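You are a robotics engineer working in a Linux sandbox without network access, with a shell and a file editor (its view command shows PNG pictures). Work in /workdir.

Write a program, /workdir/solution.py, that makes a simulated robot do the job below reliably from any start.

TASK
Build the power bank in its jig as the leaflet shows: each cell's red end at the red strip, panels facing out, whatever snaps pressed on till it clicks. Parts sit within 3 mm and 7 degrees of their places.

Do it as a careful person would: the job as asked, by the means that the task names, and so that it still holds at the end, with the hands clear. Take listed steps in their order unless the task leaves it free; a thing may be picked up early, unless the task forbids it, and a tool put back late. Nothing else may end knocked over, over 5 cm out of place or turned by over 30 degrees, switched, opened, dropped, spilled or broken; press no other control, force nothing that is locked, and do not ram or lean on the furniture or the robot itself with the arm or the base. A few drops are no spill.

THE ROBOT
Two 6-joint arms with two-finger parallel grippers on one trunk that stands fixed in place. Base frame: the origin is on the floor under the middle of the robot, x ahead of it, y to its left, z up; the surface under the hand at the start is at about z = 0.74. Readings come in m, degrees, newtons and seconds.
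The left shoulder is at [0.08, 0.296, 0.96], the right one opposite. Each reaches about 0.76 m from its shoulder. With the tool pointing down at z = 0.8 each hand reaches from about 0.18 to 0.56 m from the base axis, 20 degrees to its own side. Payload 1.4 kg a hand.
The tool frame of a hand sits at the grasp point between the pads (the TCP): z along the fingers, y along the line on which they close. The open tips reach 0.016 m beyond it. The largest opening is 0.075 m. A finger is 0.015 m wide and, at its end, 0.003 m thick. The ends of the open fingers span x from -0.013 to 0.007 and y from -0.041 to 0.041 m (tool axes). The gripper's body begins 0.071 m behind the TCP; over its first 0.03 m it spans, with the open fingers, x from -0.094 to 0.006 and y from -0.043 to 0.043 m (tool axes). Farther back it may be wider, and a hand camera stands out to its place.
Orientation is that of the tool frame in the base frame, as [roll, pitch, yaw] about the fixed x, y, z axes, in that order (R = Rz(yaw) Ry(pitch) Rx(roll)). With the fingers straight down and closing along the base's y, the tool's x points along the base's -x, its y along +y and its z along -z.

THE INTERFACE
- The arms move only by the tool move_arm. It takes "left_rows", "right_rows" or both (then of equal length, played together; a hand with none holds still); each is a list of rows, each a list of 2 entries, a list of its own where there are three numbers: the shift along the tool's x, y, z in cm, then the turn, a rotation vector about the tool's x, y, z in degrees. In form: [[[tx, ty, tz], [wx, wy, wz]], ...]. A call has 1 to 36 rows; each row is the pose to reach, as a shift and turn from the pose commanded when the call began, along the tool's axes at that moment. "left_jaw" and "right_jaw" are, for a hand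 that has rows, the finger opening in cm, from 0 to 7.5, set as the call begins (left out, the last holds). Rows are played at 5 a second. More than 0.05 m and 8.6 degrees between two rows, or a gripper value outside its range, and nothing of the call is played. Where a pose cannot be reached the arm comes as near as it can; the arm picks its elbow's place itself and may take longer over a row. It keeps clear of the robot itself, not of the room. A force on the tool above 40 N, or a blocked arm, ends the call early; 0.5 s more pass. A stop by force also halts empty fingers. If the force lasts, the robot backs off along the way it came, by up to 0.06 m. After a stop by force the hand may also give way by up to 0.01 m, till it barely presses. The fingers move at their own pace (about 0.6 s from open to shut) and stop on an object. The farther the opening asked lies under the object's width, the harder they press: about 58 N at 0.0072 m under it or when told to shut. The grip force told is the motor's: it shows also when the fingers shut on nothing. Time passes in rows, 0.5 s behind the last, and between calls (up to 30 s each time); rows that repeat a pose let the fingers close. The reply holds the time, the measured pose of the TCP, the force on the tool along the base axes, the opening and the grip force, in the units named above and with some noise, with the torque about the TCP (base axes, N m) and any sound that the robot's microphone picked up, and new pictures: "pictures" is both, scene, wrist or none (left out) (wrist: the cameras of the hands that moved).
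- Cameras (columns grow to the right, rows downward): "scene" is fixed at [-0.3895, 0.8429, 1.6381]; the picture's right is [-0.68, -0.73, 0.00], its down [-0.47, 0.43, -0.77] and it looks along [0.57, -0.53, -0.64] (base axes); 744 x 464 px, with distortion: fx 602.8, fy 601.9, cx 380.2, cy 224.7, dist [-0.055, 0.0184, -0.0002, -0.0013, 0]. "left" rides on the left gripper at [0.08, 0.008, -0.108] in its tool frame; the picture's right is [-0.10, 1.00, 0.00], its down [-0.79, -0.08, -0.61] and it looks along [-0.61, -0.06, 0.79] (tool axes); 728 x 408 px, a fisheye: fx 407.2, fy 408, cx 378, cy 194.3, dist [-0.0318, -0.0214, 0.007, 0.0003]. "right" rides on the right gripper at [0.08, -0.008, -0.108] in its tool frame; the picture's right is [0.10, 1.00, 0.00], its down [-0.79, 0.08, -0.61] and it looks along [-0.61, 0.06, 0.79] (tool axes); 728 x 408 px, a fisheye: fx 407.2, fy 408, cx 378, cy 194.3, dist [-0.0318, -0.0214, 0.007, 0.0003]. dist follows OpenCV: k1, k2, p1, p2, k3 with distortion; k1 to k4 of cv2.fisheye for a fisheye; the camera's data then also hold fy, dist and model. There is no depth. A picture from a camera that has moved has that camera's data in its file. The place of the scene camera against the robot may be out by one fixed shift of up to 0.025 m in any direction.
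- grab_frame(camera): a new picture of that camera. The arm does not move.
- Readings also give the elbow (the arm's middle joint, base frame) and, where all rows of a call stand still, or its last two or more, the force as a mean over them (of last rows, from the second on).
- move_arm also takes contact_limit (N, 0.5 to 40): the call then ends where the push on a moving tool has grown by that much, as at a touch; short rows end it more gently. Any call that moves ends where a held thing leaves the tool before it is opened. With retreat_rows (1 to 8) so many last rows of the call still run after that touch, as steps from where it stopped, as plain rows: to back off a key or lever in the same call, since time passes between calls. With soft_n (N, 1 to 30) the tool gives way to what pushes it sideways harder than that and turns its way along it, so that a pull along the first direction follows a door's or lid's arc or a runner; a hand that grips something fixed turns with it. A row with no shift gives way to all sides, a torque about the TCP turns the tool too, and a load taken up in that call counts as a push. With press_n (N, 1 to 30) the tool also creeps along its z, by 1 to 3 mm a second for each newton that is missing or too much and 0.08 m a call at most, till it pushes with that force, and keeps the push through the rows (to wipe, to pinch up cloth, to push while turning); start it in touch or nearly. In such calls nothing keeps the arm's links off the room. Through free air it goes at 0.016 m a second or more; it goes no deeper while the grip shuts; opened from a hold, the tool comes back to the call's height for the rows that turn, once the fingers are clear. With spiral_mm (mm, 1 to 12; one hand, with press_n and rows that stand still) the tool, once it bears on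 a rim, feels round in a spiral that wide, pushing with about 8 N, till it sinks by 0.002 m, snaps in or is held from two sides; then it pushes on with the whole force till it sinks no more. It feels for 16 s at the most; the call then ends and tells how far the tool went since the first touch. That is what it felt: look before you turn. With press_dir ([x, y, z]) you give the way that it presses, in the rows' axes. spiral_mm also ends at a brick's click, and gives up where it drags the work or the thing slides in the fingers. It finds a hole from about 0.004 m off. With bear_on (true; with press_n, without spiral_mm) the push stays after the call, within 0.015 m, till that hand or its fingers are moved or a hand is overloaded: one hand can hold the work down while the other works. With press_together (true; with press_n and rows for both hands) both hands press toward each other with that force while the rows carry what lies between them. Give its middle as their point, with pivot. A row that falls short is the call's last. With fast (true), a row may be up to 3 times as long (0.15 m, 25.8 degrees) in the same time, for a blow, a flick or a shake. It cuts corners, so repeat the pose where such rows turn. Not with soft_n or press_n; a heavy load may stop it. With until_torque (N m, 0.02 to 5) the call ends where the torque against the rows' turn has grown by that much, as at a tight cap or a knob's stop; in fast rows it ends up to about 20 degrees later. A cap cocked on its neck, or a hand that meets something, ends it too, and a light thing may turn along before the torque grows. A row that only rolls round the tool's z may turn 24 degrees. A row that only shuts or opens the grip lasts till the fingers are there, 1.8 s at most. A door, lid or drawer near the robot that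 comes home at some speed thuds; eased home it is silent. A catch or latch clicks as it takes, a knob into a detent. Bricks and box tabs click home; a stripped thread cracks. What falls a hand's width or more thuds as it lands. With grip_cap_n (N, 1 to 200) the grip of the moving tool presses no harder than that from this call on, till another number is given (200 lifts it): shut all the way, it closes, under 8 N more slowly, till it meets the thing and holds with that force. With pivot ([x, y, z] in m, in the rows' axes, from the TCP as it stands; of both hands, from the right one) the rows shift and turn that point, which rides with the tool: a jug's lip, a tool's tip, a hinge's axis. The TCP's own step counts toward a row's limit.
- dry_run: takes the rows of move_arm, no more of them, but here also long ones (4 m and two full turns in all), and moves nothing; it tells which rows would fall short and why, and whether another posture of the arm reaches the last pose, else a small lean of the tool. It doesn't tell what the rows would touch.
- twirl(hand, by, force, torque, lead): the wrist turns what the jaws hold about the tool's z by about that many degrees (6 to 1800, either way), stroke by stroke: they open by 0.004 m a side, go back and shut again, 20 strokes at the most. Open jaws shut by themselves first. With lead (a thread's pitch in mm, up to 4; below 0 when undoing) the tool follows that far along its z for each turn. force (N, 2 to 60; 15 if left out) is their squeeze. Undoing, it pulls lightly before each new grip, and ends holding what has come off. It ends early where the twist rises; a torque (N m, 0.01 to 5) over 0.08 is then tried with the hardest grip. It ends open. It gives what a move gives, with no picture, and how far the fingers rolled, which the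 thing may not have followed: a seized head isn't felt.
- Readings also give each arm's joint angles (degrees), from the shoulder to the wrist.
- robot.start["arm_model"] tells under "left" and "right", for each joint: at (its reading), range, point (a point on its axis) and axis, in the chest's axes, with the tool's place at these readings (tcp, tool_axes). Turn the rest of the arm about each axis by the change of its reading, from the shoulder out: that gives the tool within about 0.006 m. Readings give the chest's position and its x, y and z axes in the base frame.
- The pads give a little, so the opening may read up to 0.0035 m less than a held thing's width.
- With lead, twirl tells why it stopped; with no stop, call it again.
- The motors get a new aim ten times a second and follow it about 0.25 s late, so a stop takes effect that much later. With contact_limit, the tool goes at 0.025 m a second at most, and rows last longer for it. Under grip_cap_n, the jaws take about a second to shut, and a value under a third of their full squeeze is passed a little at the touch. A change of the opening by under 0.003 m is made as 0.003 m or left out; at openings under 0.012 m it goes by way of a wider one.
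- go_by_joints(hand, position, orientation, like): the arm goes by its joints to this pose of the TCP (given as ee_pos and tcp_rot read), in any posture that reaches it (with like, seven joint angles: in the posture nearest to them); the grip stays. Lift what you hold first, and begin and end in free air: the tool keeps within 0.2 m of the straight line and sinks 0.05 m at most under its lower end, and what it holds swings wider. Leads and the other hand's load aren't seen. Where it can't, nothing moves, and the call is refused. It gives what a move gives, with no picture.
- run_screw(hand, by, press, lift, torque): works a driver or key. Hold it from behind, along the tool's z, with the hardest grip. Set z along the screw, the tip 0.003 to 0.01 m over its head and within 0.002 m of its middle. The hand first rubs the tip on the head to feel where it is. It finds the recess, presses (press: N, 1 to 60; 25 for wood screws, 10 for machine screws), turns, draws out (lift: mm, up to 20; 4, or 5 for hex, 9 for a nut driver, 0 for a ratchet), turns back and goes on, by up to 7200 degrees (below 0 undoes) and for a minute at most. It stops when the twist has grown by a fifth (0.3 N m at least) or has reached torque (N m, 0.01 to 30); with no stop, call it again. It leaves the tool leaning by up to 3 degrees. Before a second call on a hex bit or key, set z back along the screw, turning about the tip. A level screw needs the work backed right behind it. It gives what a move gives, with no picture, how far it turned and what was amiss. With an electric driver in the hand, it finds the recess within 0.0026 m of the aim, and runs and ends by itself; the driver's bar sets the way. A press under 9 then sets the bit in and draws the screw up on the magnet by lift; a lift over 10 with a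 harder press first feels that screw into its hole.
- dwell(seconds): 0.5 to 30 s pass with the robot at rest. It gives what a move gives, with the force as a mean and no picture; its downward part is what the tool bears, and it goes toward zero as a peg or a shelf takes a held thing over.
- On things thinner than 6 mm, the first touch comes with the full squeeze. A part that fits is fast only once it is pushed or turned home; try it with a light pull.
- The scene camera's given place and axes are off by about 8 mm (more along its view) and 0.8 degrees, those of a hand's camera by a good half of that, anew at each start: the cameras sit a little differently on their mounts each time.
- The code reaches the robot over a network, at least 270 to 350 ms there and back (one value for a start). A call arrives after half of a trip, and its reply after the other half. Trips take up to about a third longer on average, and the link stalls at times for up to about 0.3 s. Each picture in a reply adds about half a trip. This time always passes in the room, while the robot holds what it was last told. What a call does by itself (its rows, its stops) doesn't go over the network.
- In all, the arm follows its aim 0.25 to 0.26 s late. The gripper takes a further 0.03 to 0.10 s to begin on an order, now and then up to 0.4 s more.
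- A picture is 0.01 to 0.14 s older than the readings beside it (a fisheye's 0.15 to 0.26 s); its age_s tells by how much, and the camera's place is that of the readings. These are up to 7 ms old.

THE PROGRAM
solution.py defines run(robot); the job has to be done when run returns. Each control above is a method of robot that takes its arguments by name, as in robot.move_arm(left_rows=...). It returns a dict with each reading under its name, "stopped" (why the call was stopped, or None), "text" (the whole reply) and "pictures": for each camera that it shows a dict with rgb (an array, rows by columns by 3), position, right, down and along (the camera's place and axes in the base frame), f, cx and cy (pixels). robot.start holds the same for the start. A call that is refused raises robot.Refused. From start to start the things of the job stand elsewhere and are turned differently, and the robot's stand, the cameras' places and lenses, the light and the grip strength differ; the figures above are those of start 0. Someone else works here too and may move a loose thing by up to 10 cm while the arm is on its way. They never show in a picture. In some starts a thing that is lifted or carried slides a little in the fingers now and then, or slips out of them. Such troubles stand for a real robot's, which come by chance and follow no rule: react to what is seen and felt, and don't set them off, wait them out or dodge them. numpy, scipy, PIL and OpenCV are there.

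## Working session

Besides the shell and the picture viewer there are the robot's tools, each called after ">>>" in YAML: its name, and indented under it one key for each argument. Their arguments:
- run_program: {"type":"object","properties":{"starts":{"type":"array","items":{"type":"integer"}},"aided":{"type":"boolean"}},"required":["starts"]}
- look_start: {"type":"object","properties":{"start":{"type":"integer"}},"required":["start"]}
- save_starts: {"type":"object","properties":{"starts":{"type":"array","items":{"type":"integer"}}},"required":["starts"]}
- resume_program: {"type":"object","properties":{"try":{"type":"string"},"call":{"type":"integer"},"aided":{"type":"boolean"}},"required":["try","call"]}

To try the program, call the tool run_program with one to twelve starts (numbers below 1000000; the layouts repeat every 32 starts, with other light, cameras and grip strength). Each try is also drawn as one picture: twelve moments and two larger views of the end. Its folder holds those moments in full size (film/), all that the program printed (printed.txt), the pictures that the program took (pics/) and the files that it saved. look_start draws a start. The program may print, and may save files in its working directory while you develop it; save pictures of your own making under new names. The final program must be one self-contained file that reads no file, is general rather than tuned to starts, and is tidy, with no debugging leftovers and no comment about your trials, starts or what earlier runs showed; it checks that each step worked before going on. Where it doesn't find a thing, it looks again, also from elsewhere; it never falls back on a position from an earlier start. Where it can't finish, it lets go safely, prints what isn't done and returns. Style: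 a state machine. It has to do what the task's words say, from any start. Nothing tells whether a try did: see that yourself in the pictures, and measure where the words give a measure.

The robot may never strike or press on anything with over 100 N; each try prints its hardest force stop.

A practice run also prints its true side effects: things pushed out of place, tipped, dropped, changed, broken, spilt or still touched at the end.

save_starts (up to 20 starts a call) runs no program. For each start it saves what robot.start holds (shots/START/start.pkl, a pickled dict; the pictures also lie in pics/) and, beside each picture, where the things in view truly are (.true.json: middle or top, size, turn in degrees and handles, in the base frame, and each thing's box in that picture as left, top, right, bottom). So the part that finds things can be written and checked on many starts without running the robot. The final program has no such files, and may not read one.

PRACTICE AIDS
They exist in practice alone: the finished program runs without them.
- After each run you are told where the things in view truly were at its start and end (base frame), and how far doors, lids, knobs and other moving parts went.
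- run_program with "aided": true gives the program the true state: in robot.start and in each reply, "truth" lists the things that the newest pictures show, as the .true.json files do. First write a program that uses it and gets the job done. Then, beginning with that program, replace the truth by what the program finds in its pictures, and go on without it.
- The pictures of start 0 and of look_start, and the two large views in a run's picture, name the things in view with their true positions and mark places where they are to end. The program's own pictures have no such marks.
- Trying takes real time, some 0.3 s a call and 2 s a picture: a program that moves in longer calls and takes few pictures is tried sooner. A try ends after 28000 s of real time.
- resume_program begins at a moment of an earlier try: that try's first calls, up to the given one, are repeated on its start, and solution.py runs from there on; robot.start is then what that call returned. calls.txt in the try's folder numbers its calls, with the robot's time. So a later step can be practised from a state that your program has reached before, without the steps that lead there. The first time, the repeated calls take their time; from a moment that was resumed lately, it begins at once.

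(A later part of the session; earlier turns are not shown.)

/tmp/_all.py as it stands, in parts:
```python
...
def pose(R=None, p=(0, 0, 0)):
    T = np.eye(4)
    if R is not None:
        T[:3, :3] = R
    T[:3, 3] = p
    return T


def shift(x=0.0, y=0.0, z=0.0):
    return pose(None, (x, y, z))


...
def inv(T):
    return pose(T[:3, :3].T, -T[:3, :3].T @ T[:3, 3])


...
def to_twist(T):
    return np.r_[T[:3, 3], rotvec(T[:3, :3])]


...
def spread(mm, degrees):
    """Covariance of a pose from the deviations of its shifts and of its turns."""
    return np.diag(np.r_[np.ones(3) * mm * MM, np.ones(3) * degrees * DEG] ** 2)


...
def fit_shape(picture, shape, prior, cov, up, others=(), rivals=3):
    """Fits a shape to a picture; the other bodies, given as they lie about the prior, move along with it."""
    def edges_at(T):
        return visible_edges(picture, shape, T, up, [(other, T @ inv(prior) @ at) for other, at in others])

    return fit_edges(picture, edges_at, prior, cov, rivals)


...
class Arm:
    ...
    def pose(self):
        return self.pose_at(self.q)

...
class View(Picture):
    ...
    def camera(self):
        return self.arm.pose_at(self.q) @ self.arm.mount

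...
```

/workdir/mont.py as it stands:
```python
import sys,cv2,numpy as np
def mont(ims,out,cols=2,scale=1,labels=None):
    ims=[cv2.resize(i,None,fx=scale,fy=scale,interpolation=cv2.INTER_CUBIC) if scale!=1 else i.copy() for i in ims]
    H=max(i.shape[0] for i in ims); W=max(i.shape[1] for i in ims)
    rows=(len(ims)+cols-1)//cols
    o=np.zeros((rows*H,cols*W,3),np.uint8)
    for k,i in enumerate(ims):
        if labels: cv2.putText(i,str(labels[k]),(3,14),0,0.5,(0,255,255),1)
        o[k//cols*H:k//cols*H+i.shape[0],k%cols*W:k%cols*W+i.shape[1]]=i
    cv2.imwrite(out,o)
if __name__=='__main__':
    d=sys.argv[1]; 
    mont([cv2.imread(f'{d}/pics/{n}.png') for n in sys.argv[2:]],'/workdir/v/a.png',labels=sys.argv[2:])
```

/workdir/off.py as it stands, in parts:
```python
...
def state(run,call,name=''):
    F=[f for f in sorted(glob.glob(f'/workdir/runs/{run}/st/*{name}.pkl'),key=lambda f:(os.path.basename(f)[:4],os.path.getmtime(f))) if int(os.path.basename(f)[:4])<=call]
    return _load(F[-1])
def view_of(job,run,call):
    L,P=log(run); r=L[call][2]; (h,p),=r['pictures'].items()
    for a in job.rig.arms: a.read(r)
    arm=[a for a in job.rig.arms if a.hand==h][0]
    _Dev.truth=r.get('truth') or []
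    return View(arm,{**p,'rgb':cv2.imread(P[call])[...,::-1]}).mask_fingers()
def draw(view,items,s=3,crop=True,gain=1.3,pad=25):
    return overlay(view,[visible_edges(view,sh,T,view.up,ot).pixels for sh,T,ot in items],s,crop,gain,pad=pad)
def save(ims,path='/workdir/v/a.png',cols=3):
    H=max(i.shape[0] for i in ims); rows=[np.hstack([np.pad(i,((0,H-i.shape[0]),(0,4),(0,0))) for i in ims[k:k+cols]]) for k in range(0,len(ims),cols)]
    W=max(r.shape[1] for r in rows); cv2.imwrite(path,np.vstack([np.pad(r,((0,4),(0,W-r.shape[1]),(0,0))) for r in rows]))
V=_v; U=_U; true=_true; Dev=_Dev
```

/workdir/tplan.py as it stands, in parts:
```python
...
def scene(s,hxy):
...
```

```bash
cd /workdir; cat src/k_rig.py src/m_job.py; cat off.py; cat ex/late.py; ls runs
```

```text
# ---------------------------------------------------------------- moving the arms

WIDE = 0.075
LIGHT_PUSH = 9 * MM     # how far under the tool its command may lie in a light touch


class Halted(Exception):
    """A move ended early."""


def between(A, B, count):
    """Poses along the straight way from A to B, ending with B."""
    turning = rotvec(A[:3, :3].T @ B[:3, :3])
    return [pose(A[:3, :3] @ rot(turning * s), A[:3, 3] + s * (B[:3, 3] - A[:3, 3])) for s in np.arange(1, count + 1) / count]


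def strides(A, B, step):
    """How many rows the way from A to B takes."""
    twist = to_twist(inv(A) @ B)
    return int(max(norm(twist[:3]) / step, norm(twist[3:]) / (7 * DEG))) + 1


class Rig:
    """The robot's controls, in terms of paths of joint angles."""

    def __init__(self, robot):
        self.robot, self.arms, self.clicks = robot, [Arm(hand, robot.start) for hand in SIDE], 0

    def call(self, control, **arguments):
        reply = getattr(self.robot, control)(**arguments)
        for arm in self.arms:
            arm.read(reply)
        self.clicks += any(word in str(reply.get("heard")) for word in ("click", "snap"))
        return reply

    def jump(self, arm, q):
        """Goes by the joints; afterwards the commanded pose is known exactly."""
        T = arm.base @ chain(q)[0]
        angles = Rotation.from_matrix(T[:3, :3]).as_euler("xyz", degrees=True)
        reply = self.call("go_by_joints", hand=arm.hand, position=T[:3, 3].tolist(), orientation=angles.tolist(),
                          like=(np.insert(q, 2, 0) / DEG).tolist())
        arm.aim = q
        return reply

    def play(self, arm, path, jaw=None, look=False):
        """Moves through the joint angles of a path; with look, gives the hand's picture at its end."""
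        steps = [arm.aim]
        for q in np.clip(path, JOINT_LOW, JOINT_HIGH):
            count = max(strides(chain(steps[-1])[0], chain(q)[0], 0.04), int(np.abs(q - steps[-1]).max() / (10 * DEG)) + 1)
            steps += list(np.linspace(steps[-1], q, count + 1)[1:])
        options = {}
        if jaw is not None:
            arm.jaw = options[arm.hand + "_jaw"] = min(max(jaw, 0.0), WIDE)
            options[arm.hand + "_jaw"] *= 100
        for first in range(1, len(steps), 36):
            origin, part = inv(chain(arm.aim)[0]), steps[first:first + 36]
            twists = [to_twist(origin @ chain(q)[0]) for q in part]
            options[arm.hand + "_rows"] = [[(t[:3] * 100).tolist(), (t[3:] / DEG).tolist()] for t in twists]
            reply = self.call("move_arm", pictures="wrist" if look and first + 36 >= len(steps) else "none", **options)
            options, arm.aim = {}, part[-1]
            if reply["stopped"] or any("out of reach" in key for key in reply):
                self.jump(arm, arm.q.clip(JOINT_LOW, JOINT_HIGH))
                raise Halted(reply["stopped"] or "a pose is out of reach")
        return View(arm, reply["pictures"][arm.hand]).mask_fingers() if look else None

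    def look(self, arm):
        return self.play(arm, [arm.aim], look=True)

    def grip(self, arm, jaw):
        self.play(arm, [arm.aim], jaw)

    def line(self, arm, T, step=0.02):
        """The path straight from the commanded pose to T."""
        start = arm.pose_at(arm.aim)
        return [arm.joints_for(A) for A in between(start, T, strides(start, T, step))]

    def raised(self, arm, q, floor):
        """Joint angles at which the hand and what it holds are lifted clear of the floor."""
        T = arm.pose_at(q)
        lowest = hand_points(T, arm.opening)[:, 2].min()
        if arm.holding:
            lowest = min(lowest, apply(T @ inv(arm.grasp), arm.holding.shape.corners)[:, 2].min())
        return arm.joints_for(shift(z=floor - lowest) @ T).clip(JOINT_LOW, JOINT_HIGH) if lowest < floor else q

    def route(self, arm, T, floor):
        """The path that rises clear of the floor, crosses over by the joints and comes down to T."""
        end = arm.joints_for(T)
        up, over = self.raised(arm, arm.aim, floor), self.raised(arm, end, floor)
        across = np.linspace(up, over, strides(chain(up)[0], chain(over)[0], 0.03) + 1)[1:]
        down = between(arm.pose_at(over), T, strides(arm.pose_at(over), T, 0.015))
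        return (self.line(arm, arm.pose_at(up)) + [self.raised(arm, q, floor) for q in across] +
                [arm.joints_for(A) for A in down])

    def settle(self, arm, T, point, across, upright=1.0 * MM, tries=7, step=2 * MM):
        """Goes straight to T, then makes up for friction till a point of the tool is within the given distances."""
        path = self.line(arm, shift(*arm.bias) @ T, step)
        for _ in range(tries):
            self.play(arm, path)
            miss = apply(T, point) - apply(arm.pose, point)
            if (np.abs(miss) < [across, across, upright]).all():
                break
            arm.bias = (arm.bias + 0.8 * miss).clip(-8 * MM, 8 * MM)
            path = [arm.joints_for(shift(*arm.bias) @ T)]
        return miss

    def sink(self, arm, T, point, radii=(1.5, 2.5, 3.5, 4.5, 6)):
        """Lowers the tool toward T, circling under a light push where it is held up; gives the height left."""
        def height():
            return apply(arm.pose, point)[2] - apply(T, point)[2]

        level, circles = height() + min(arm.bias[2], 0), list(radii)
        while height() > 0.4 * MM:
            start, pressed = height(), height() - level > LIGHT_PUSH - MM
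            if pressed and not circles:
                break
            level = max(level - 2 * MM, start - LIGHT_PUSH)
            aim = shift(*arm.bias[:2], level) @ T
            turns = circles.pop(0) * MM * np.exp(0.25j * np.pi * np.arange(12)) if pressed else []
            self.play(arm, [arm.joints_for(shift(c.real, c.imag) @ aim) for c in [*turns, 0j]])
            if height() < start - MM:
                circles = list(radii)
            if not pressed:
                miss = apply(T, point) - apply(arm.pose, point)
                arm.bias[:2] = (arm.bias[:2] + 0.6 * miss[:2]).clip(-5 * MM, 5 * MM)
        return height()

    def push(self, arm, point, force, rest):
        """Pushes with a point of the hand, slowly up to that force and back; gives the pose that it got to."""
        strain = arm.torques(rest, force, point) / STIFFNESS
        self.play(arm, list(np.linspace(arm.aim, rest + strain, 6)[1:]) + [rest + strain])
        return arm.pose


# ---------------------------------------------------------------- the job

# Where each hand looks from: x, distance from the middle line, z, turn outward, lean, opening.
LOOKOUTS = [(0.27, 0.39, 0.97, 24, -5, WIDE), (0.24, 0.26, 0.95, -10, -20, 0.045), (0.36, 0.18, 0.97, -10, -3, 0),
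            (0.44, 0.18, 0.93, -3, 25, 0), (0.40, 0.50, 0.95, -20, 8, 0)]


def lookout(arm, x, y, z, yaw, pitch, _=0):
    return pose(pointing(yaw * arm.side, pitch), (x, y * arm.side, z))


def parking(arm):
    return lookout(arm, 0.22, 0.52, 0.97, 35, 0)


class Job:
    """The state machine: each state is a method that gives the next one."""

    def __init__(self, robot):
        self.rig, self.kinds = Rig(robot), kinds_in_order()
        self.scene = Scene(self.rig.arms)
        self.todo = [(kind, seat) for kind in self.kinds.values() for seat in kind.seats]
        self.active = self.part = self.carry = self.seat = None

    def run(self, state):
        while state:
            try:
                state = state()
            except Halted as reason:
                print("stopped:", reason)
                return

    @property
    def arm(self):
        return self.carry.arm

    @property
    def floor(self):
        return max(apply(body.pose, body.shape.corners)[:, 2].max() for body in self.scene.bodies()
                   if not any(body is arm.holding for arm in self.rig.arms)) + 15 * MM

    def travel(self, arm, T, jaw=None, look=False):
        if self.active not in (None, arm):
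            self.rig.play(self.active, self.rig.route(self.active, parking(self.active), self.floor + 0.03))
        self.active, arm.bias = arm, np.zeros(3)
        path = self.rig.route(arm, T, self.floor)
        return self.rig.play(arm, path + path[-1:] * 2, jaw, look)

    def overview(self):
        rig, views = self.rig, []
        for arm in sorted(rig.arms, key=lambda arm: -abs(arm.pose[1, 3])):
            rig.jump(arm, arm.joints_for(parking(arm)))
        for arm in rig.arms:
            own = [rig.play(arm, rig.line(arm, lookout(arm, *spot), 0.035) + [arm.joints_for(lookout(arm, *spot))] * 2,
                            spot[5], True) for spot in LOOKOUTS]
            rig.play(arm, rig.line(arm, parking(arm), 0.035))
            for view in own:
                view.hidden[:] = 0
            arm.mount = find_mount(arm.hand, [(view, view.opening) for view in own[:2]])[0]
            arm.wood = wood_colour([view.mask_fingers() for view in own])
            views += own
        self.scene.find_housing(views)
        self.scene.find_leaflet(views)
        self.scene.take_stock(views, self.kinds)
        return self.choose

    def choose(self):
        if not self.todo:
            return self.finish
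        kind, self.seat = self.todo[0]
        options = []
        for part in self.scene.parts:
            if part.kind is kind and part.seat is None:
                planner = Planner(self.scene, part, self.seat)
                options.append((planner.direct(part.pose, self.rig.arms), planner))
        if not options:
            print("missing", kind.name)
            self.todo.pop(0)
            return self.choose
        if min(carry.cost for carry, _ in options) > DETOUR + 1:
            options = [(planner.plan(planner.part.pose, self.rig.arms), planner) for _, planner in options]
        self.carry, planner = min(options, key=lambda option: option[0].cost)
        self.part = planner.part
        if not np.isfinite(self.carry.cost):
            print("no way to take", kind.name)
            self.todo.pop(0)
            return self.choose
        return self.inspect

    def hover(self, T, height):
        """A pose from which the hand comes straight down on T, or along its fingers where it leans sideways."""
        way = unit(Z - T[2, 1] * T[:3, 1])
        return shift(*way * height) @ T

    def sight_fixtures(self, view):
        return {fixture: self.scene.sight(view, fixture) for fixture in self.scene.survey.fixtures
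                if fixture.distance(self.arm.pose[:3, 3]) < 0.12}

    def inspect(self):
        arm, part, scene = self.arm, self.part, self.scene
        for _ in range(3):
            planned = self.carry.pick
            view = self.travel(arm, self.hover(planned, 45 * MM), WIDE, True)
            self.sight_fixtures(view)
            match = scene.examine(view, part, 2)[0]
            scene.ground(part)
            for other in scene.parts:
                if other is not part and other.seat is None and other.distance(part.place) < 0.05:
                    scene.examine(view, other, 2)
            self.carry = Planner(scene, part, self.seat).plan(part.pose, [arm])
            moved = to_twist(inv(planned) @ self.carry.pick)
            if norm(moved[:3]) < 0.02 and norm(moved[3:]) < 16 * DEG:
                break
        return self.take

    def take(self):
        rig, arm, part, carry = self.rig, self.arm, self.part, self.carry
        grasps = part.kind.grasps
        above = self.hover(carry.pick, 24 * MM)
        rig.play(arm, [arm.aim] * 2 + rig.line(arm, above, 0.01), carry.opening)
        rig.settle(arm, self.hover(carry.pick, 14 * MM), PAD, 1 * MM, 2 * MM, 3, 4 * MM)
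        rig.settle(arm, carry.pick, PAD, 0.7 * MM, 0.7 * MM, 5, 3 * MM)
        miss = to_twist(inv(carry.pick) @ arm.pose)
        rig.grip(arm, 0)
        arm.holding, part.anchor = part, None
        arm.grasp = grasps.poses[carry.index] @ from_twist(miss * [1, 0, 1, 0, 1, 0])
        arm.grasp_cov = carried(spread([2, 0.5, 1.2], [0.7, 1.5, 0.7]), arm.grasp)
        rig.play(arm, rig.line(arm, self.hover(arm.pose, 24 * MM), 4 * MM))
        return self.bring if carry.final else self.put_down

    def put_down(self):
        rig, arm, part = self.rig, self.arm, self.part
        tool = self.carry.goal @ arm.grasp
        self.travel(arm, shift(z=15 * MM) @ tool)
        rig.sink(arm, tool, PAD, ())
        part.pose, part.cov = arm.pose @ inv(arm.grasp), spread(2, 4)
        part.pin(arm, arm.q)
        self.release(8 * MM)
        return self.choose

    def release(self, play):
        rig, arm = self.rig, self.arm
        rig.grip(arm, self.part.kind.grasps.widths[self.carry.index] + play)
        arm.holding = None
        rig.play(arm, rig.line(arm, shift(z=22 * MM) @ arm.pose, 5 * MM))

    def measure(self, view):
        """Fits the housing and the held part to one picture; gives the housing's pose as this arm meets it."""
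        arm, part, scene = self.arm, self.part, self.scene
        part.pose = arm.pose @ inv(arm.grasp)
        housing = scene.sight(view, scene.housing)
        part.pose = arm.pose @ inv(arm.grasp)
        fit = fit_shape(view, part.shape, inv(arm.grasp @ arm.mount), arm.grasp_cov, view.up, scene.around(view, part))
        if fit.score > 0.35:
            arm.grasp = inv(arm.mount @ fit.T)
        return view.camera @ housing.T if housing else scene.housing.pose

    def bring(self):
        rig, arm, part, kind = self.rig, self.arm, self.part, self.part.kind
        goal = inv(self.scene.housing.pose) @ self.carry.goal
        frame = self.measure(self.travel(arm, shift(z=kind.entry + 14 * MM) @ self.carry.goal @ arm.grasp, look=True))
        for height in kind.entry + 7 * MM, kind.entry + 4 * MM:
            rig.settle(arm, frame @ shift(z=height) @ goal @ arm.grasp, inv(arm.grasp)[:3, 3], 0.8 * MM, 1.5 * MM, 3)
            frame = self.measure(rig.look(arm))
        self.frame, self.goal = frame, goal
        return self.insert

    def insert(self):
        rig, arm, part, kind = self.rig, self.arm, self.part, self.part.kind
        foot = apply(inv(arm.grasp), [0, 0, kind.shape.bounds[0, 2]])
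        rig.settle(arm, self.frame @ shift(z=kind.entry + 2 * MM) @ self.goal @ arm.grasp, foot, 0.4 * MM)
        held = kind.drop < 3.2 * MM
        left = rig.sink(arm, self.frame @ shift(z=-6 * MM if held else kind.drop) @ self.goal @ arm.grasp, foot)
        self.frame = self.measure(rig.look(arm))
        if held:
            rest, clicks = arm.q, rig.clicks
            for force in 6, 12, 18, 24, 30:
                rig.push(arm, apply(arm.pose, foot), -force * Z, rest)
                if rig.clicks > clicks:
                    break
            rig.play(arm, list(np.linspace(arm.aim, arm.q, 5)[1:]))
            rig.play(arm, [arm.q])
            self.frame = self.measure(rig.look(arm))
        self.release(3.5 * MM)
        part.seat = self.seat
        self.scene.refresh()
        self.todo.pop(0)
        return self.press if kind.name == "cell" else self.check

    def press(self):
        rig, arm, kind = self.rig, self.arm, self.part.kind
        for spot in kind.presses:
            point = apply(self.frame @ self.seat, spot)
            options = np.array([pose(pointing(yaw, pitch)) for yaw in range(-90, 91, 30) for pitch in range(0, 36, 5)])
            tips = np.array([HAND_POINTS[(HAND_POINTS @ T[2, :3]).argmin()] * [1, 0, 1] for T in options])
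            options[:, :3, 3] = point - np.einsum("nij,nj->ni", options[:, :3, :3], tips)
            costs = reach_costs(arm, options) + 5 * (1 + options[:, 2, 2]) + 0.2 * abs(options[:, 1, 0])
            T = options[costs.argmin()]
            self.travel(arm, shift(z=12 * MM) @ T, 0)
            rig.settle(arm, shift(z=7 * MM) @ T, PAD, 0.7 * MM, 1.5 * MM, 4)
            rig.sink(arm, shift(z=-3 * MM) @ T, PAD, ())
            rest, clicks = arm.q, rig.clicks
            for force in 6, 12, 18, 24, 30:
                rig.push(arm, point, -force * Z, rest)
                if rig.clicks > clicks:
                    break
            rig.play(arm, list(np.linspace(arm.aim, arm.q, 5)) + rig.line(arm, shift(z=25 * MM) @ T)[-1:])
        return self.check

    def check(self):
        arm = self.arm
        view = self.travel(arm, shift(z=50 * MM) @ self.frame @ self.goal @ arm.grasp, WIDE, True)
        return self.choose

    def finish(self):
        if self.active:
            self.rig.play(self.active, self.rig.route(self.active, parking(self.active), self.floor + 0.03))


def run(robot):
    job = Job(robot)
    job.run(job.overview)
# offline access to a run's states and pictures
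import sys,glob,pickle,json,os,time
from show import picfiles
_src=''.join(open(f).read() for f in sorted(glob.glob('/workdir/src/*.py')))
open('/tmp/_all.py','w').write(_src); exec(compile(_src,'/tmp/_all.py','exec'),globals())
_t=open('/workdir/tail.py').read(); exec(_t[:_t.index('#TRACE')],globals())
from dev import overlay
from functools import lru_cache
@lru_cache(8)
def log(run): 
    L=pickle.load(open(f'/workdir/runs/{run}/log.pkl','rb'))
    try: off=int(open(f'/workdir/runs/{run}/off.txt').read())
    except Exception: off=0
    return {n+1+off:l for n,l in enumerate(L)},picfiles(run)[0]
def state(run,call,name=''):
    F=[f for f in sorted(glob.glob(f'/workdir/runs/{run}/st/*{name}.pkl'),key=lambda f:(os.path.basename(f)[:4],os.path.getmtime(f))) if int(os.path.basename(f)[:4])<=call]
    return _load(F[-1])
def view_of(job,run,call):
    L,P=log(run); r=L[call][2]; (h,p),=r['pictures'].items()
    for a in job.rig.arms: a.read(r)
    arm=[a for a in job.rig.arms if a.hand==h][0]
    _Dev.truth=r.get('truth') or []
    return View(arm,{**p,'rgb':cv2.imread(P[call])[...,::-1]}).mask_fingers()
def draw(view,items,s=3,crop=True,gain=1.3,pad=25):
    return overlay(view,[visible_edges(view,sh,T,view.up,ot).pixels for sh,T,ot in items],s,crop,gain,pad=pad)
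def save(ims,path='/workdir/v/a.png',cols=3):
    H=max(i.shape[0] for i in ims); rows=[np.hstack([np.pad(i,((0,H-i.shape[0]),(0,4),(0,0))) for i in ims[k:k+cols]]) for k in range(0,len(ims),cols)]
    W=max(r.shape[1] for r in rows); cv2.imwrite(path,np.vstack([np.pad(r,((0,4),(0,W-r.shape[1]),(0,0))) for r in rows]))
V=_v; U=_U; true=_true; Dev=_Dev
def _setup(job):
    job.todo=job.todo[8:]
003_start18
004_start18
005_start18
005_start3
006_start8
007_start0
007_start16
007_start25
008_start8
009_start1
009_start13
009_start16
009_start17
009_start2
009_start20
009_start24
009_start30
009_start6
009_start9
010_start18
011_start18
012_start18
013_start18
014_start18
015_start18
016_start1
016_start18
016_start3
```

View /workdir/v/a.png

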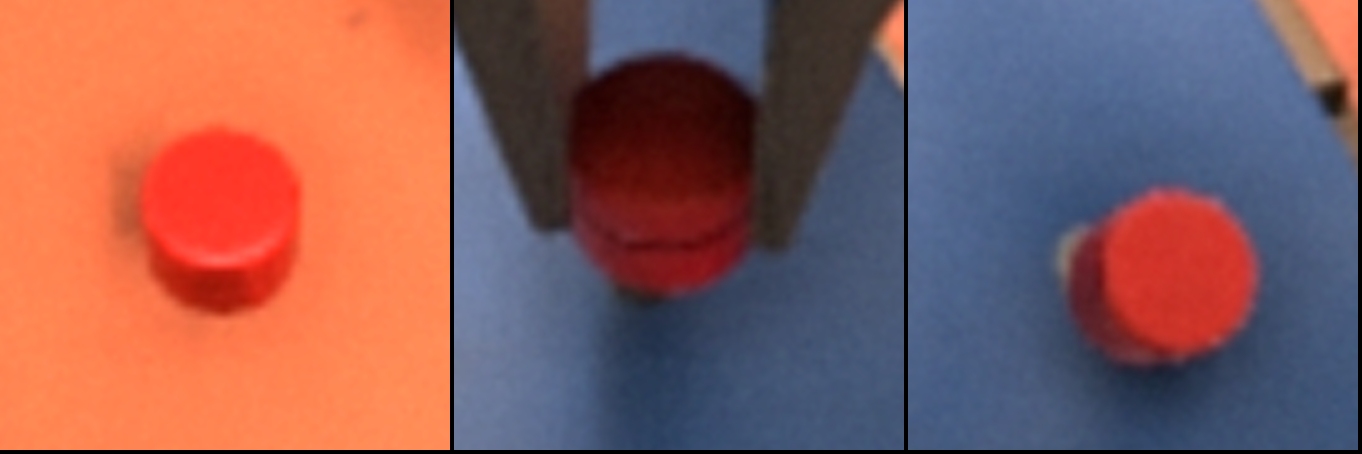

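```bash
cd /workdir; cat t.py; cat dev.py; cat show.py; cat runs/016_start3/trace.txt | cut -c1-200 | tail -120
```

```text
from off import *
run='016_start3'; ims=[]
job=state(run,197,'take'); 
for c in 197,215,248:
    v=view_of(job,run,c); b=job.part
    P=b.place if c==197 else np.array([.423,.069,.790])
    u=v.project(apply(inv(v.camera),P)); ims.append(overlay(v,[np.zeros((0,2))],5,(u[0]-45,u[0]+45,u[1]-45,u[1]+45),1.6))
save(ims,cols=3)
import sys,glob,pickle,time,os,json
_src=''.join(open(f).read() for f in sorted(glob.glob('/workdir/src/*.py')))
open('/tmp/_all.py','w').write(_src)
exec(compile(_src,'/tmp/_all.py','exec'),globals())
from mont import mont
np.set_printoptions(precision=4, suppress=True, linewidth=170)
def camT(p): 
    R=np.stack([p['right'],p['down'],p['along']],1); u,_,v=np.linalg.svd(R); return pose(u@v,p['position'])
def meas(r,h): return pose(Rotation.from_euler('xyz',r[h+'_tcp_rot'],degrees=True).as_matrix(),r[h+'_ee_pos'])
def pics(run):
    L=pickle.load(open(f'/workdir/runs/{run}/log.pkl','rb')); o=[]
    last=None
    for r in L:
        if 'left_ee_pos' in r: last=r
        for c,p in (r.get('pictures') or {}).items():
            p['cam']=c; p['tag']=r.get('tag','start'); p['r']=last; p['truth']=r.get('truth'); o.append(p)
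    return o
def overlay(pic,edge_sets,s=2,crop=None,gain=1.0,flip=True,pad=25):
    im=np.clip(pic.rgb[...,::-1].astype(np.float32)*gain,0,255).astype(np.uint8)
    im=cv2.resize(im,None,fx=s,fy=s,interpolation=cv2.INTER_CUBIC)
    cols=[(0,255,0),(255,255,0),(255,0,255),(0,255,255)]
    allp=[]
    for k,e in enumerate(edge_sets):
        px=e if isinstance(e,np.ndarray) else e.pixels
        allp.append(px)
        for u,v in px:
            x,y=int(round((u+.5)*s-.5)),int(round((v+.5)*s-.5))
            im[max(y,0):y+(1 if s<2.5 else 2),max(x,0):x+(1 if s<2.5 else 2)]=cols[k%4]
    if crop is True:
        a=np.vstack(allp); lo=np.maximum(a.min(0)-pad,0); hi=a.max(0)+pad
        crop=(lo[0],hi[0],lo[1],hi[1])
    if crop is not None: im=im[int(crop[2]*s):int(crop[3]*s),int(crop[0]*s):int(crop[1]*s)]
    return np.ascontiguousarray(im[::-1,::-1] if flip else im)
from functools import lru_cache
@lru_cache(5)
def load(run):
    """pictures with calibrated mounts and masks"""
    P=pics(run); mounts={}
    for h in SIDE:
        l=[(Picture(p),p['r'][h+'_width']) for p in P if p['cam']==h and (p['tag'] in('jaw 4.5','jaw 7.5') or p['tag']=='start')]
        mounts[h]=find_mount(h,l)[0]
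    for p in P:
        h=p['cam']
        if h in SIDE:
            p['mount']=mounts[h]; p['C']=meas(p['r'],h)@mounts[h]
    return P
def getpic(p):
    pic=Picture(p); hide_fingers(pic,inv(p['mount']),p['cam'],p['r'][p['cam']+'_width']); return pic
def fitparams(make,par,free,views,iters=6,sig=3.0,cov=None,wd0=3,others=lambda i,T:()):
    """views: list of [pic,T,up,prior,cov]"""
    from scipy.spatial import cKDTree
    par=dict(par); p0=dict(par)
    for it in range(iters):
        S=make(par); Sd=[make({**par,k:par[k]+1e-4}) for k in free]; n=len(free); N=n+6*len(views)
        H=np.zeros((N,N)); b=np.zeros(N); sc=[]
        for i,v in enumerate(views):
            pic,T,up,pr,cv=v; I=np.linalg.inv(cv); sl=slice(n+6*i,n+6*i+6); H[sl,sl]+=I; b[sl]+=I@to_twist(inv(T)@pr)
            e=visible_edges(pic,S,T,up,others(i,T),limit=3000)
            if len(e.points)<8: continue
            eye=inv(T)[:3,3]; A=S.edges(eye)[0]; idx=cKDTree(A).query(e.points)[1]
            Jp=np.zeros((len(idx),n))
            for k,s in enumerate(Sd):
                B=s.edges(eye)[0]
                if len(B)==len(A): Jp[:,k]=((B-A)[idx]*e.jacobian[:,:3]).sum(1)/1e-4
            wd=max(0.8,wd0*0.7**it); o,m=e.search(pic,int(3*wd+2))
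            lk=m*np.exp(-.5*(o/wd)**2); sh=lk/(lk.sum(1,keepdims=True)+.08)
            J=np.hstack([Jp,e.jacobian]); ix=np.r_[np.arange(n),np.arange(sl.start,sl.stop)]
            H[np.ix_(ix,ix)]+=(J.T*sh.sum(1))@J; b[ix]+=J.T@(sh*o).sum(1); sc.append((m*np.exp(-.5*(o/.9)**2)).max(1).mean())
        for k,f in enumerate(free): H[k,k]+=1/sig**2; b[k]+=(p0[f]-par[f])/sig**2
        x=np.linalg.solve(H,b)
        for k,f in enumerate(free): par[f]+=x[k]
        for i,v in enumerate(views): v[1]=v[1]@from_twist(x[n+6*i:n+6*i+6])
    sd=np.sqrt(np.diag(np.linalg.inv(H)))
    print('score',round(np.mean(sc),3),round(np.min(sc),3),' '.join(f'{f}={par[f]:.2f}'+(f'(±{sd[k]:.1f})' if sd[k]>0.15 else '') for k,f in enumerate(free)))
    return par
def ovviews(run):
    """arms with calibrated mounts, and the overview views of a data run"""
    L=pickle.load(open(f'/workdir/runs/{run}/log.pkl','rb')); arms={h:Arm(h,L[0]) for h in SIDE}; views=[]; tr=[]
    for r in L:
        if 'left_ee_pos' in r:
            for a in arms.values(): a.read(r)
        tag=r.get('tag','start')
        for c,p in (r.get('pictures') or {}).items():
            if c in SIDE and (tag.startswith('ov') or tag in('start','jaw 7.5','jaw 4.5')): v=View(arms[c],p); v.tag=tag; views.append(v)
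        if tag.startswith('ov') or tag=='start':
            for t in r.get('truth') or []:
                if not any(o['name']==t['name'] and norm(np.array(o['centre'])-t['centre'])<.008 for o in tr): tr.append(t)
    for h,a in arms.items():
        a.mount,a.mscore=find_mount(h,[(v,v.opening) for v in views if v.arm is a and v.opening>0.04])
    V=[v.mask_fingers() for v in views if v.tag.startswith('ov')]
    for a in arms.values(): a.wood=wood_colour([v for v in V if v.arm is a])
    return arms,V,tr
OV=[f'009_start{s}' for s in (1,2,6,9,13,16,17,20,24,30)]+['007_start0','007_start25']

PAL=np.array([(90,70,50),(0,255,0),(0,80,255),(255,0,0),(255,255,0),(255,140,0),(255,255,255),(0,0,0)],np.uint8)
def huepic(v):
    im=PAL[hue_map(v)]; im[v.hidden>0]=(80,80,110); return im[::-1,::-1,::-1]
import sys,cv2,numpy as np,glob,pickle,os
from mont import mont
def picfiles(run):
    """call number -> file"""
    L=pickle.load(open(f'/workdir/runs/{run}/log.pkl','rb')); F=sorted(f for f in glob.glob(f'/workdir/runs/{run}/pics/*.png') if not os.path.basename(f).startswith('000'))
    off=0
    try: off=int(open(f'/workdir/runs/{run}/off.txt').read())
    except Exception: pass
    C=[n+1+off for n,(_,_,r) in enumerate(L) for c in r['pictures']]
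    return dict(zip(C,F[-len(C):])),len(C),len(F)
if __name__=='__main__':
    ims=[]; crop=(100,660,40,408); s=1.0; cols=3
    for a in sys.argv[1:]:
        if a.startswith('crop='): crop=eval(a[5:]); continue
        if a.startswith('s='): s=float(a[2:]); continue
        if a.startswith('cols='): cols=int(a[5:]); continue
        run,calls=a.split(':'); P,n,m=picfiles(run)
        if n!=m: print('mismatch',n,m)
        for c in calls.split(','):
            k=min(P,key=lambda k:abs(k-int(c))); im=cv2.imread(P[k])[::-1,::-1][crop[2]:crop[3],crop[0]:crop[1]]
            im=cv2.resize(im,None,fx=s,fy=s,interpolation=cv2.INTER_CUBIC); cv2.putText(im,f'{run[4:]}:{k}',(4,14),0,.5,(255,255,255),1); ims.append(im)
    while len(ims)%cols and len(ims)>cols: ims.append(ims[0]*0)
    cv2.imwrite('/workdir/v/a.png',np.vstack([np.hstack(ims[i:i+cols]) for i in range(0,len(ims),cols)]))
[75]   settle 0.4 0.8 1.6 bias 0.2 -0.1 1.1
[87]   sink z 9.9 8.4 7.6 7.0 6.8 6.2 6.0 6.0 5.9 5.6 5.5 5.6 | x 1.2 1.3 1.4 | y 1.6 1.1 1.5
[88]     fit housing 0.51 n742 d 0.4 1.7 -0.4 0.7 -0.2 -0.1
[88]     fit part 0.65 n57 d -0.1 0.0 0.0 0.0 -0.1 0.0
[88]   measure err -1.9 -0.3 -0.1 -0.1 0.2 -0.3 true 407 9 772 y90 t0 (est 405.5 9.6 769.4)
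[89]   push -0.0 -0.0 -6.0 moved -1.2 1.0 -0.3 F [5.9, 5.1, 6.1]
[90]   push -0.0 -0.0 -12.0 moved -0.4 -0.4 -1.7 F [4.2, 4.4, 11.3]
[91]    !! heard: snap
[91]   push -0.0 -0.0 -18.0 moved -0.8 -0.4 -3.6 F [1.5, 0.8, 16.5]
[94]     fit housing 0.51 n731 d 0.3 1.3 -0.1 0.4 -0.2 -0.1
[94]     fit part 0.61 n54 d 0.1 -0.0 -0.0 -0.0 -0.0 0.0
[94]   measure err -1.6 -0.3 -1.3 0.0 0.1 -0.2 true 407 9 770 y90 t0 (est 405.5 9.5 768.7)
[95]   grip 15.5 -> 16.0 F 0.1
[97] check true 407 9 770 y90 t0 (est 404.6 8.2 770.2)
[97] CHOOSE bar right cost 0.1 final roll -6 pitch -1 at 0 0 13 open 26.0  1s
[98]     fit tray 0.60 n485 d 0.3 0.8 0.3 0.0 -0.5 -0.1
[98]   examine 0.62 0.69
[99]     fit tray 0.55 n501 d -1.4 1.3 -0.7 0.4 0.5 -0.1
[99]   examine 0.64 0.74
[100]     fit tray 0.61 n488 d -0.7 0.5 0.1 0.0 -0.4 0.1
[100]   examine 0.60 0.70
[100] inspect bar right cost 0.0 final roll -1 pitch 0 at 0 0 13 open 26.0 true 558 -362 758 y-96 t0 (est 556.5 -362.5 758.4) 4s
[104]   settle 1.9 -0.3 3.2 bias 0.1 0.7 -1.4
[106]   settle -0.2 -0.5 -0.3 bias -0.1 0.1 -2.7
[107]   grip 0.0 -> 10.9 F 53.0
[109]     fit housing 0.46 n599 d 0.3 1.2 -0.5 0.2 -0.3 -0.1
[109]     fit part 0.56 n60 d 0.3 -0.1 -0.0 -0.1 -0.0 0.0
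[109]   measure err 1.3 -0.1 17.4 -0.1 -0.2 -0.0 true 438 7 789 y-90 t1 (est 436.7 7.4 787.6)
[112]   settle -0.1 1.1 1.6 bias -0.8 0.7 0.3
[113]     fit housing 0.52 n503 d 0.0 0.5 -0.6 0.2 -0.4 -0.1
[113]     fit part 0.58 n60 d 0.1 0.0 -0.0 -0.0 0.1 0.0
[113]   measure err -0.0 0.1 10.6 -0.1 0.5 0.1 true 439 9 781 y-90 t1 (est 437.1 8.7 780.2)
[116]   settle -0.3 0.1 -1.3 bias 0.0 1.3 1.0
[117]     fit housing 0.52 n497 d 0.0 0.6 -0.5 0.2 -0.3 -0.1
[117]     fit part 0.59 n60 d 0.1 -0.0 -0.0 -0.0 0.1 0.0
[117]   measure err 0.0 -0.1 8.8 0.1 0.3 0.1 true 439 9 779 y-90 t0 (est 437.0 8.5 778.5)
[124]   settle 1.3 2.1 2.9 bias 0.1 0.7 2.3
[135]   sink z 9.8 7.1 7.3 7.1 6.6 6.6 6.8 6.9 6.8 6.9 7.0 | x 0.8 1.6 1.0 | y 0.2 -0.7 0.1
[136]     fit housing 0.50 n503 d 0.5 1.1 -0.7 0.0 -0.3 -0.1
[136]     fit part 0.58 n60 d -0.0 -0.0 0.0 -0.0 -0.1 0.0
[136]   measure err -0.7 0.0 1.0 0.3 0.1 -0.3 true 439 9 772 y-90 t0 (est 437.6 8.7 770.5)
[137]   push -0.0 -0.0 -6.0 moved -0.3 0.1 -0.8 F [1.7, 1.4, 6.8]
[138]   push -0.0 -0.0 -12.0 moved -1.1 0.5 -2.1 F [0.8, 0.7, 12.2]
[139]    !! heard: snap
[139]   push -0.0 -0.0 -18.0 moved -1.3 0.1 -3.9 F [1.5, 2.1, 17.6]
[142]     fit housing 0.47 n530 d 1.2 0.4 -0.2 0.3 -0.3 -0.1
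[142]     fit part 0.58 n56 d 0.1 -0.0 -0.0 -0.0 0.2 -0.0
[142]   measure err 0.9 0.2 -0.4 0.2 -0.2 -0.4 true 439 9 770 y-90 t0 (est 436.9 7.6 769.8)
[143]   grip 15.5 -> 16.0 F 0.1
[145] check true 439 9 770 y-90 t0 (est 436.6 8.5 770.2)
[145] CHOOSE lid left cost 1.5 final roll 15 pitch 20 at -4 0 21 open 27.4  0s
[147]     fit housing 0.44 n891 d 1.9 0.7 -0.5 0.1 0.2 -0.1
[147]   examine 0.00 0.00
[147] inspect lid left cost 1.5 final roll 15 pitch 20 at -4 0 21 open 27.4 true 591 -5 762 y-90 t0 (est 591.0 -3.7 762.2) 0s
[151]   settle 1.4 -3.4 8.8 bias 1.3 -0.4 2.8
[156]   settle 0.8 -1.6 3.7 bias 0.6 0.0 0.5
[157]   grip 0.0 -> 13.4 F 52.9
[159]     fit housing 0.00 n0 d 0.0 0.0 0.0 0.0 0.0 0.0
[159]     fit part 0.59 n214 d 2.4 -0.5 1.2 -1.6 0.6 -0.6
[159]   measure err -0.5 -1.9 28.3 -1.6 1.1 -0.3 true 422 -8 809 y-90 t2 (est 419.1 -6.5 809.2)
[161]   settle 0.4 0.3 -0.2 bias 2.6 -2.2 4.1
[162]     fit housing 0.00 n0 d 0.0 0.0 0.0 0.0 0.0 0.0
[162]     fit part 0.60 n206 d 0.0 0.1 -0.1 0.0 0.1 0.0
[162]   measure err -0.0 0.1 20.5 -0.5 0.5 -0.1 true 423 -9 801 y-90 t1 (est 420.5 -9.5 802.6)
[165]   settle -0.3 0.5 -0.4 bias 2.1 -1.2 -0.1
[166]     fit housing 0.00 n0 d 0.0 0.0 0.0 0.0 0.0 0.0
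[166]     fit part 0.60 n207 d -0.5 -0.0 0.1 0.0 -0.1 -0.0
[166]   measure err -0.1 0.3 17.8 -0.2 0.2 -0.1 true 423 -9 798 y-90 t0 (est 420.8 -9.9 799.7)
[168]   settle 0.2 0.4 0.5 bias 1.7 -1.0 -1.3
[183]   sink z 18.9 16.7 14.7 12.5 10.6 8.8 8.5 8.5 8.3 7.9 7.8 8.1 8.3 8.5 8.5 | x -0.0 -0.1 -0.0 | y -0.8 -1.2 -1.7
[184]     fit housing 0.00 n0 d 0.0 0.0 0.0 0.0 0.0 0.0
[184]     fit part 0.58 n207 d 0.1 0.1 0.2 0.4 0.0 0.1
[184]   measure err 1.5 0.2 2.9 0.5 -0.5 0.1 true 423 -11 784 y-90 t1 (est 420.7 -10.9 784.7)
[185]   push -0.0 -0.0 -6.0 moved -1.4 0.4 -1.2 F [-0.4, -0.4, 4.7]
[186]   push -0.0 -0.0 -12.0 moved -2.2 1.0 -2.8 F [0.6, -1.6, 11.7]
[187]   push -0.0 -0.0 -18.0 moved -3.4 1.6 -4.5 F [0.8, -0.8, 17.5]
[188]    !! heard: snap
[188]   push -0.0 -0.0 -24.0 moved -5.4 4.1 -7.9 F [0.3, -0.9, 21.8]
[191]     fit housing 0.00 n0 d 0.0 0.0 0.0 0.0 0.0 0.0
[191]     fit part 0.57 n207 d 0.1 0.0 0.0 0.1 0.2 0.1
[191]   measure err 1.6 -0.9 1.8 0.2 -0.2 0.3 true 422 -10 782 y-90 t0 (est 419.6 -11.0 783.8)
[192]   grip 16.9 -> 16.4 F 0.1
[194] check true 422 -10 782 y-90 t0 (est 420.5 -9.5 782.0)
[194] CHOOSE button right cost 0.1 final roll 0 pitch 1 at 1 0 14 open 29.0  2s
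[196]     fit housing 0.00 n0 d 0.0 0.0 0.0 0.0 0.0 0.0
[196]     fit tray 0.61 n671 d -0.8 -0.3 -0.4 -0.2 0.1 -0.1
[196]   examine 0.74 1.00
[197]     fit housing 0.00 n0 d 0.0 0.0 0.0 0.0 0.0 0.0
[197]     fit tray 0.59 n637 d -0.5 -0.3 -0.6 -0.1 0.2 -0.2
[197]   examine 0.75 1.00
[197] inspect button right cost 0.4 final roll 0 pitch 1 at 1 0 16 open 29.0 true 530 -159 745 y-11 t0 (est 529.0 -160.4 744.7) 4s
[201]   settle 1.2 0.5 2.2 bias 0.8 -0.3 1.7
[203]   settle -0.6 -0.4 -0.2 bias -0.1 -0.2 -1.5
[204]   grip 0.0 -> 13.6 F 52.6
[207]     fit housing 0.16 n57 d 0.4 -4.2 0.9 -0.3 -0.0 -0.1
[207]     fit part 0.25 n39 d 1.3 0.1 -0.3 0.0 -0.3 -0.0
[207]   measure err 1.1 0.8 21.7 -0.0 0.0 -0.5 true 423 68 807 y-176 t0 (est 421.4 67.6 803.7)
[210]   settle 0.4 -0.1 1.0 bias -2.0 0.7 -3.1
[211]     fit housing 0.12 n61 d -1.3 -4.2 1.3 -0.3 0.2 0.2
[211]     fit part 0.19 n40 d 1.2 0.1 -0.1 0.0 -0.3 -0.0
[211]   measure err 0.0 -0.4 11.9 0.1 0.1 -0.3 true 423 68 797 y-175 t0 (est 420.2 68.6 793.9)
[214]   settle 0.1 -0.8 0.2 bias -1.5 0.5 -1.8
[215]     fit housing 0.15 n59 d 1.0 -4.4 0.8 -0.3 -0.1 0.0
[215]     fit part 0.19 n39 d 1.1 0.1 -0.1 0.1 -0.4 -0.0
[215]   measure err -0.6 -0.2 9.5 0.1 0.1 -0.3 true 423 69 794 y-175 t0 (est 420.4 69.3 791.5)
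[222]   settle -1.3 -2.1 -4.9 bias -0.4 0.1 -0.7
[236]   sink z 16.3 12.6 13.6 13.6 8.9 9.3 8.7 8.6 8.3 7.9 8.6 8.8 8.5 8.7 | x 2.7 3.9 4.6 | y 3.0 3.8 3.4
[237]     fit housing 0.14 n75 d -0.9 -4.2 1.4 -0.2 0.1 -0.1
[237]     fit part 0.16 n39 d 0.9 0.1 0.2 0.1 -0.2 -0.0
[237]   measure err -3.5 4.5 2.7 1.0 0.7 -0.3 true 427 73 788 y-175 t1 (est 425.1 72.1 784.7)
[238]   push -0.0 -0.0 -6.0 moved -0.5 -0.0 -1.2 F [0.6, 1.8, 7.2]
[239]   push -0.0 -0.0 -12.0 moved -1.3 -0.7 -2.5 F [1.6, 2.3, 12.3]
[240]   push -0.0 -0.0 -18.0 moved -1.8 -0.9 -3.9 F [0.6, 0.7, 17.0]
[241]   push -0.0 -0.0 -24.0 moved -3.3 -2.3 -6.0 F [-2.0, -1.4, 23.5]
[242]   push -0.0 -0.0 -30.0 moved -5.4 -4.9 -13.2 F [-4.7, -3.4, 26.8]
[245]     fit housing 0.16 n77 d -1.0 -3.6 1.2 -0.2 0.1 -0.0
[245]     fit part 0.20 n38 d 1.0 0.2 0.1 0.1 -0.5 -0.0
[245]   measure err -1.0 4.7 4.0 1.2 -0.5 0.0 true 426 71 789 y-175 t1 (est 425.3 69.6 786.0)
[246]   grip 18.5 -> 18.8 F 0.0
[248] check true 428 72 786 y-178 t26 (est 420.6 68.7 782.0)
```

```bash
cd /workdir; cat > t.py <<'E'
from off import *
run='016_start3'; ims=[]
job=state(run,145,'choose')
lid=[p for p in job.scene.parts if p.kind.name=='lid'][0]
for c in 147,194,207,248:
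    v=view_of(job,run,c)
    T=lid.pose if c==147 else job.scene.housing.pose@shift(z=.0436)
    f=fit_shape(v,lid.shape,inv(v.camera)@T,spread(3,2),v.up); print(c,f.score,f.count,V(to_twist(inv(T)@v.camera@f.T)*U))
    ims.append(draw(v,[(lid.shape,f.T,())],1.1,None,1.5))
save(ims,cols=2)
E
python3 t.py
```

```text
147 0.6072835020056405 356 3.9 -1.3 -0.2 -0.4 0.4 -0.4
194 0.4884699610419367 314 -0.0 -0.5 0.1 0.1 0.3 0.5
207 0.3659077373520847 493 0.8 -0.4 -0.1 0.5 -0.5 0.6
248 0.399161379041092 491 2.6 0.1 -0.4 0.6 -0.5 0.3
```

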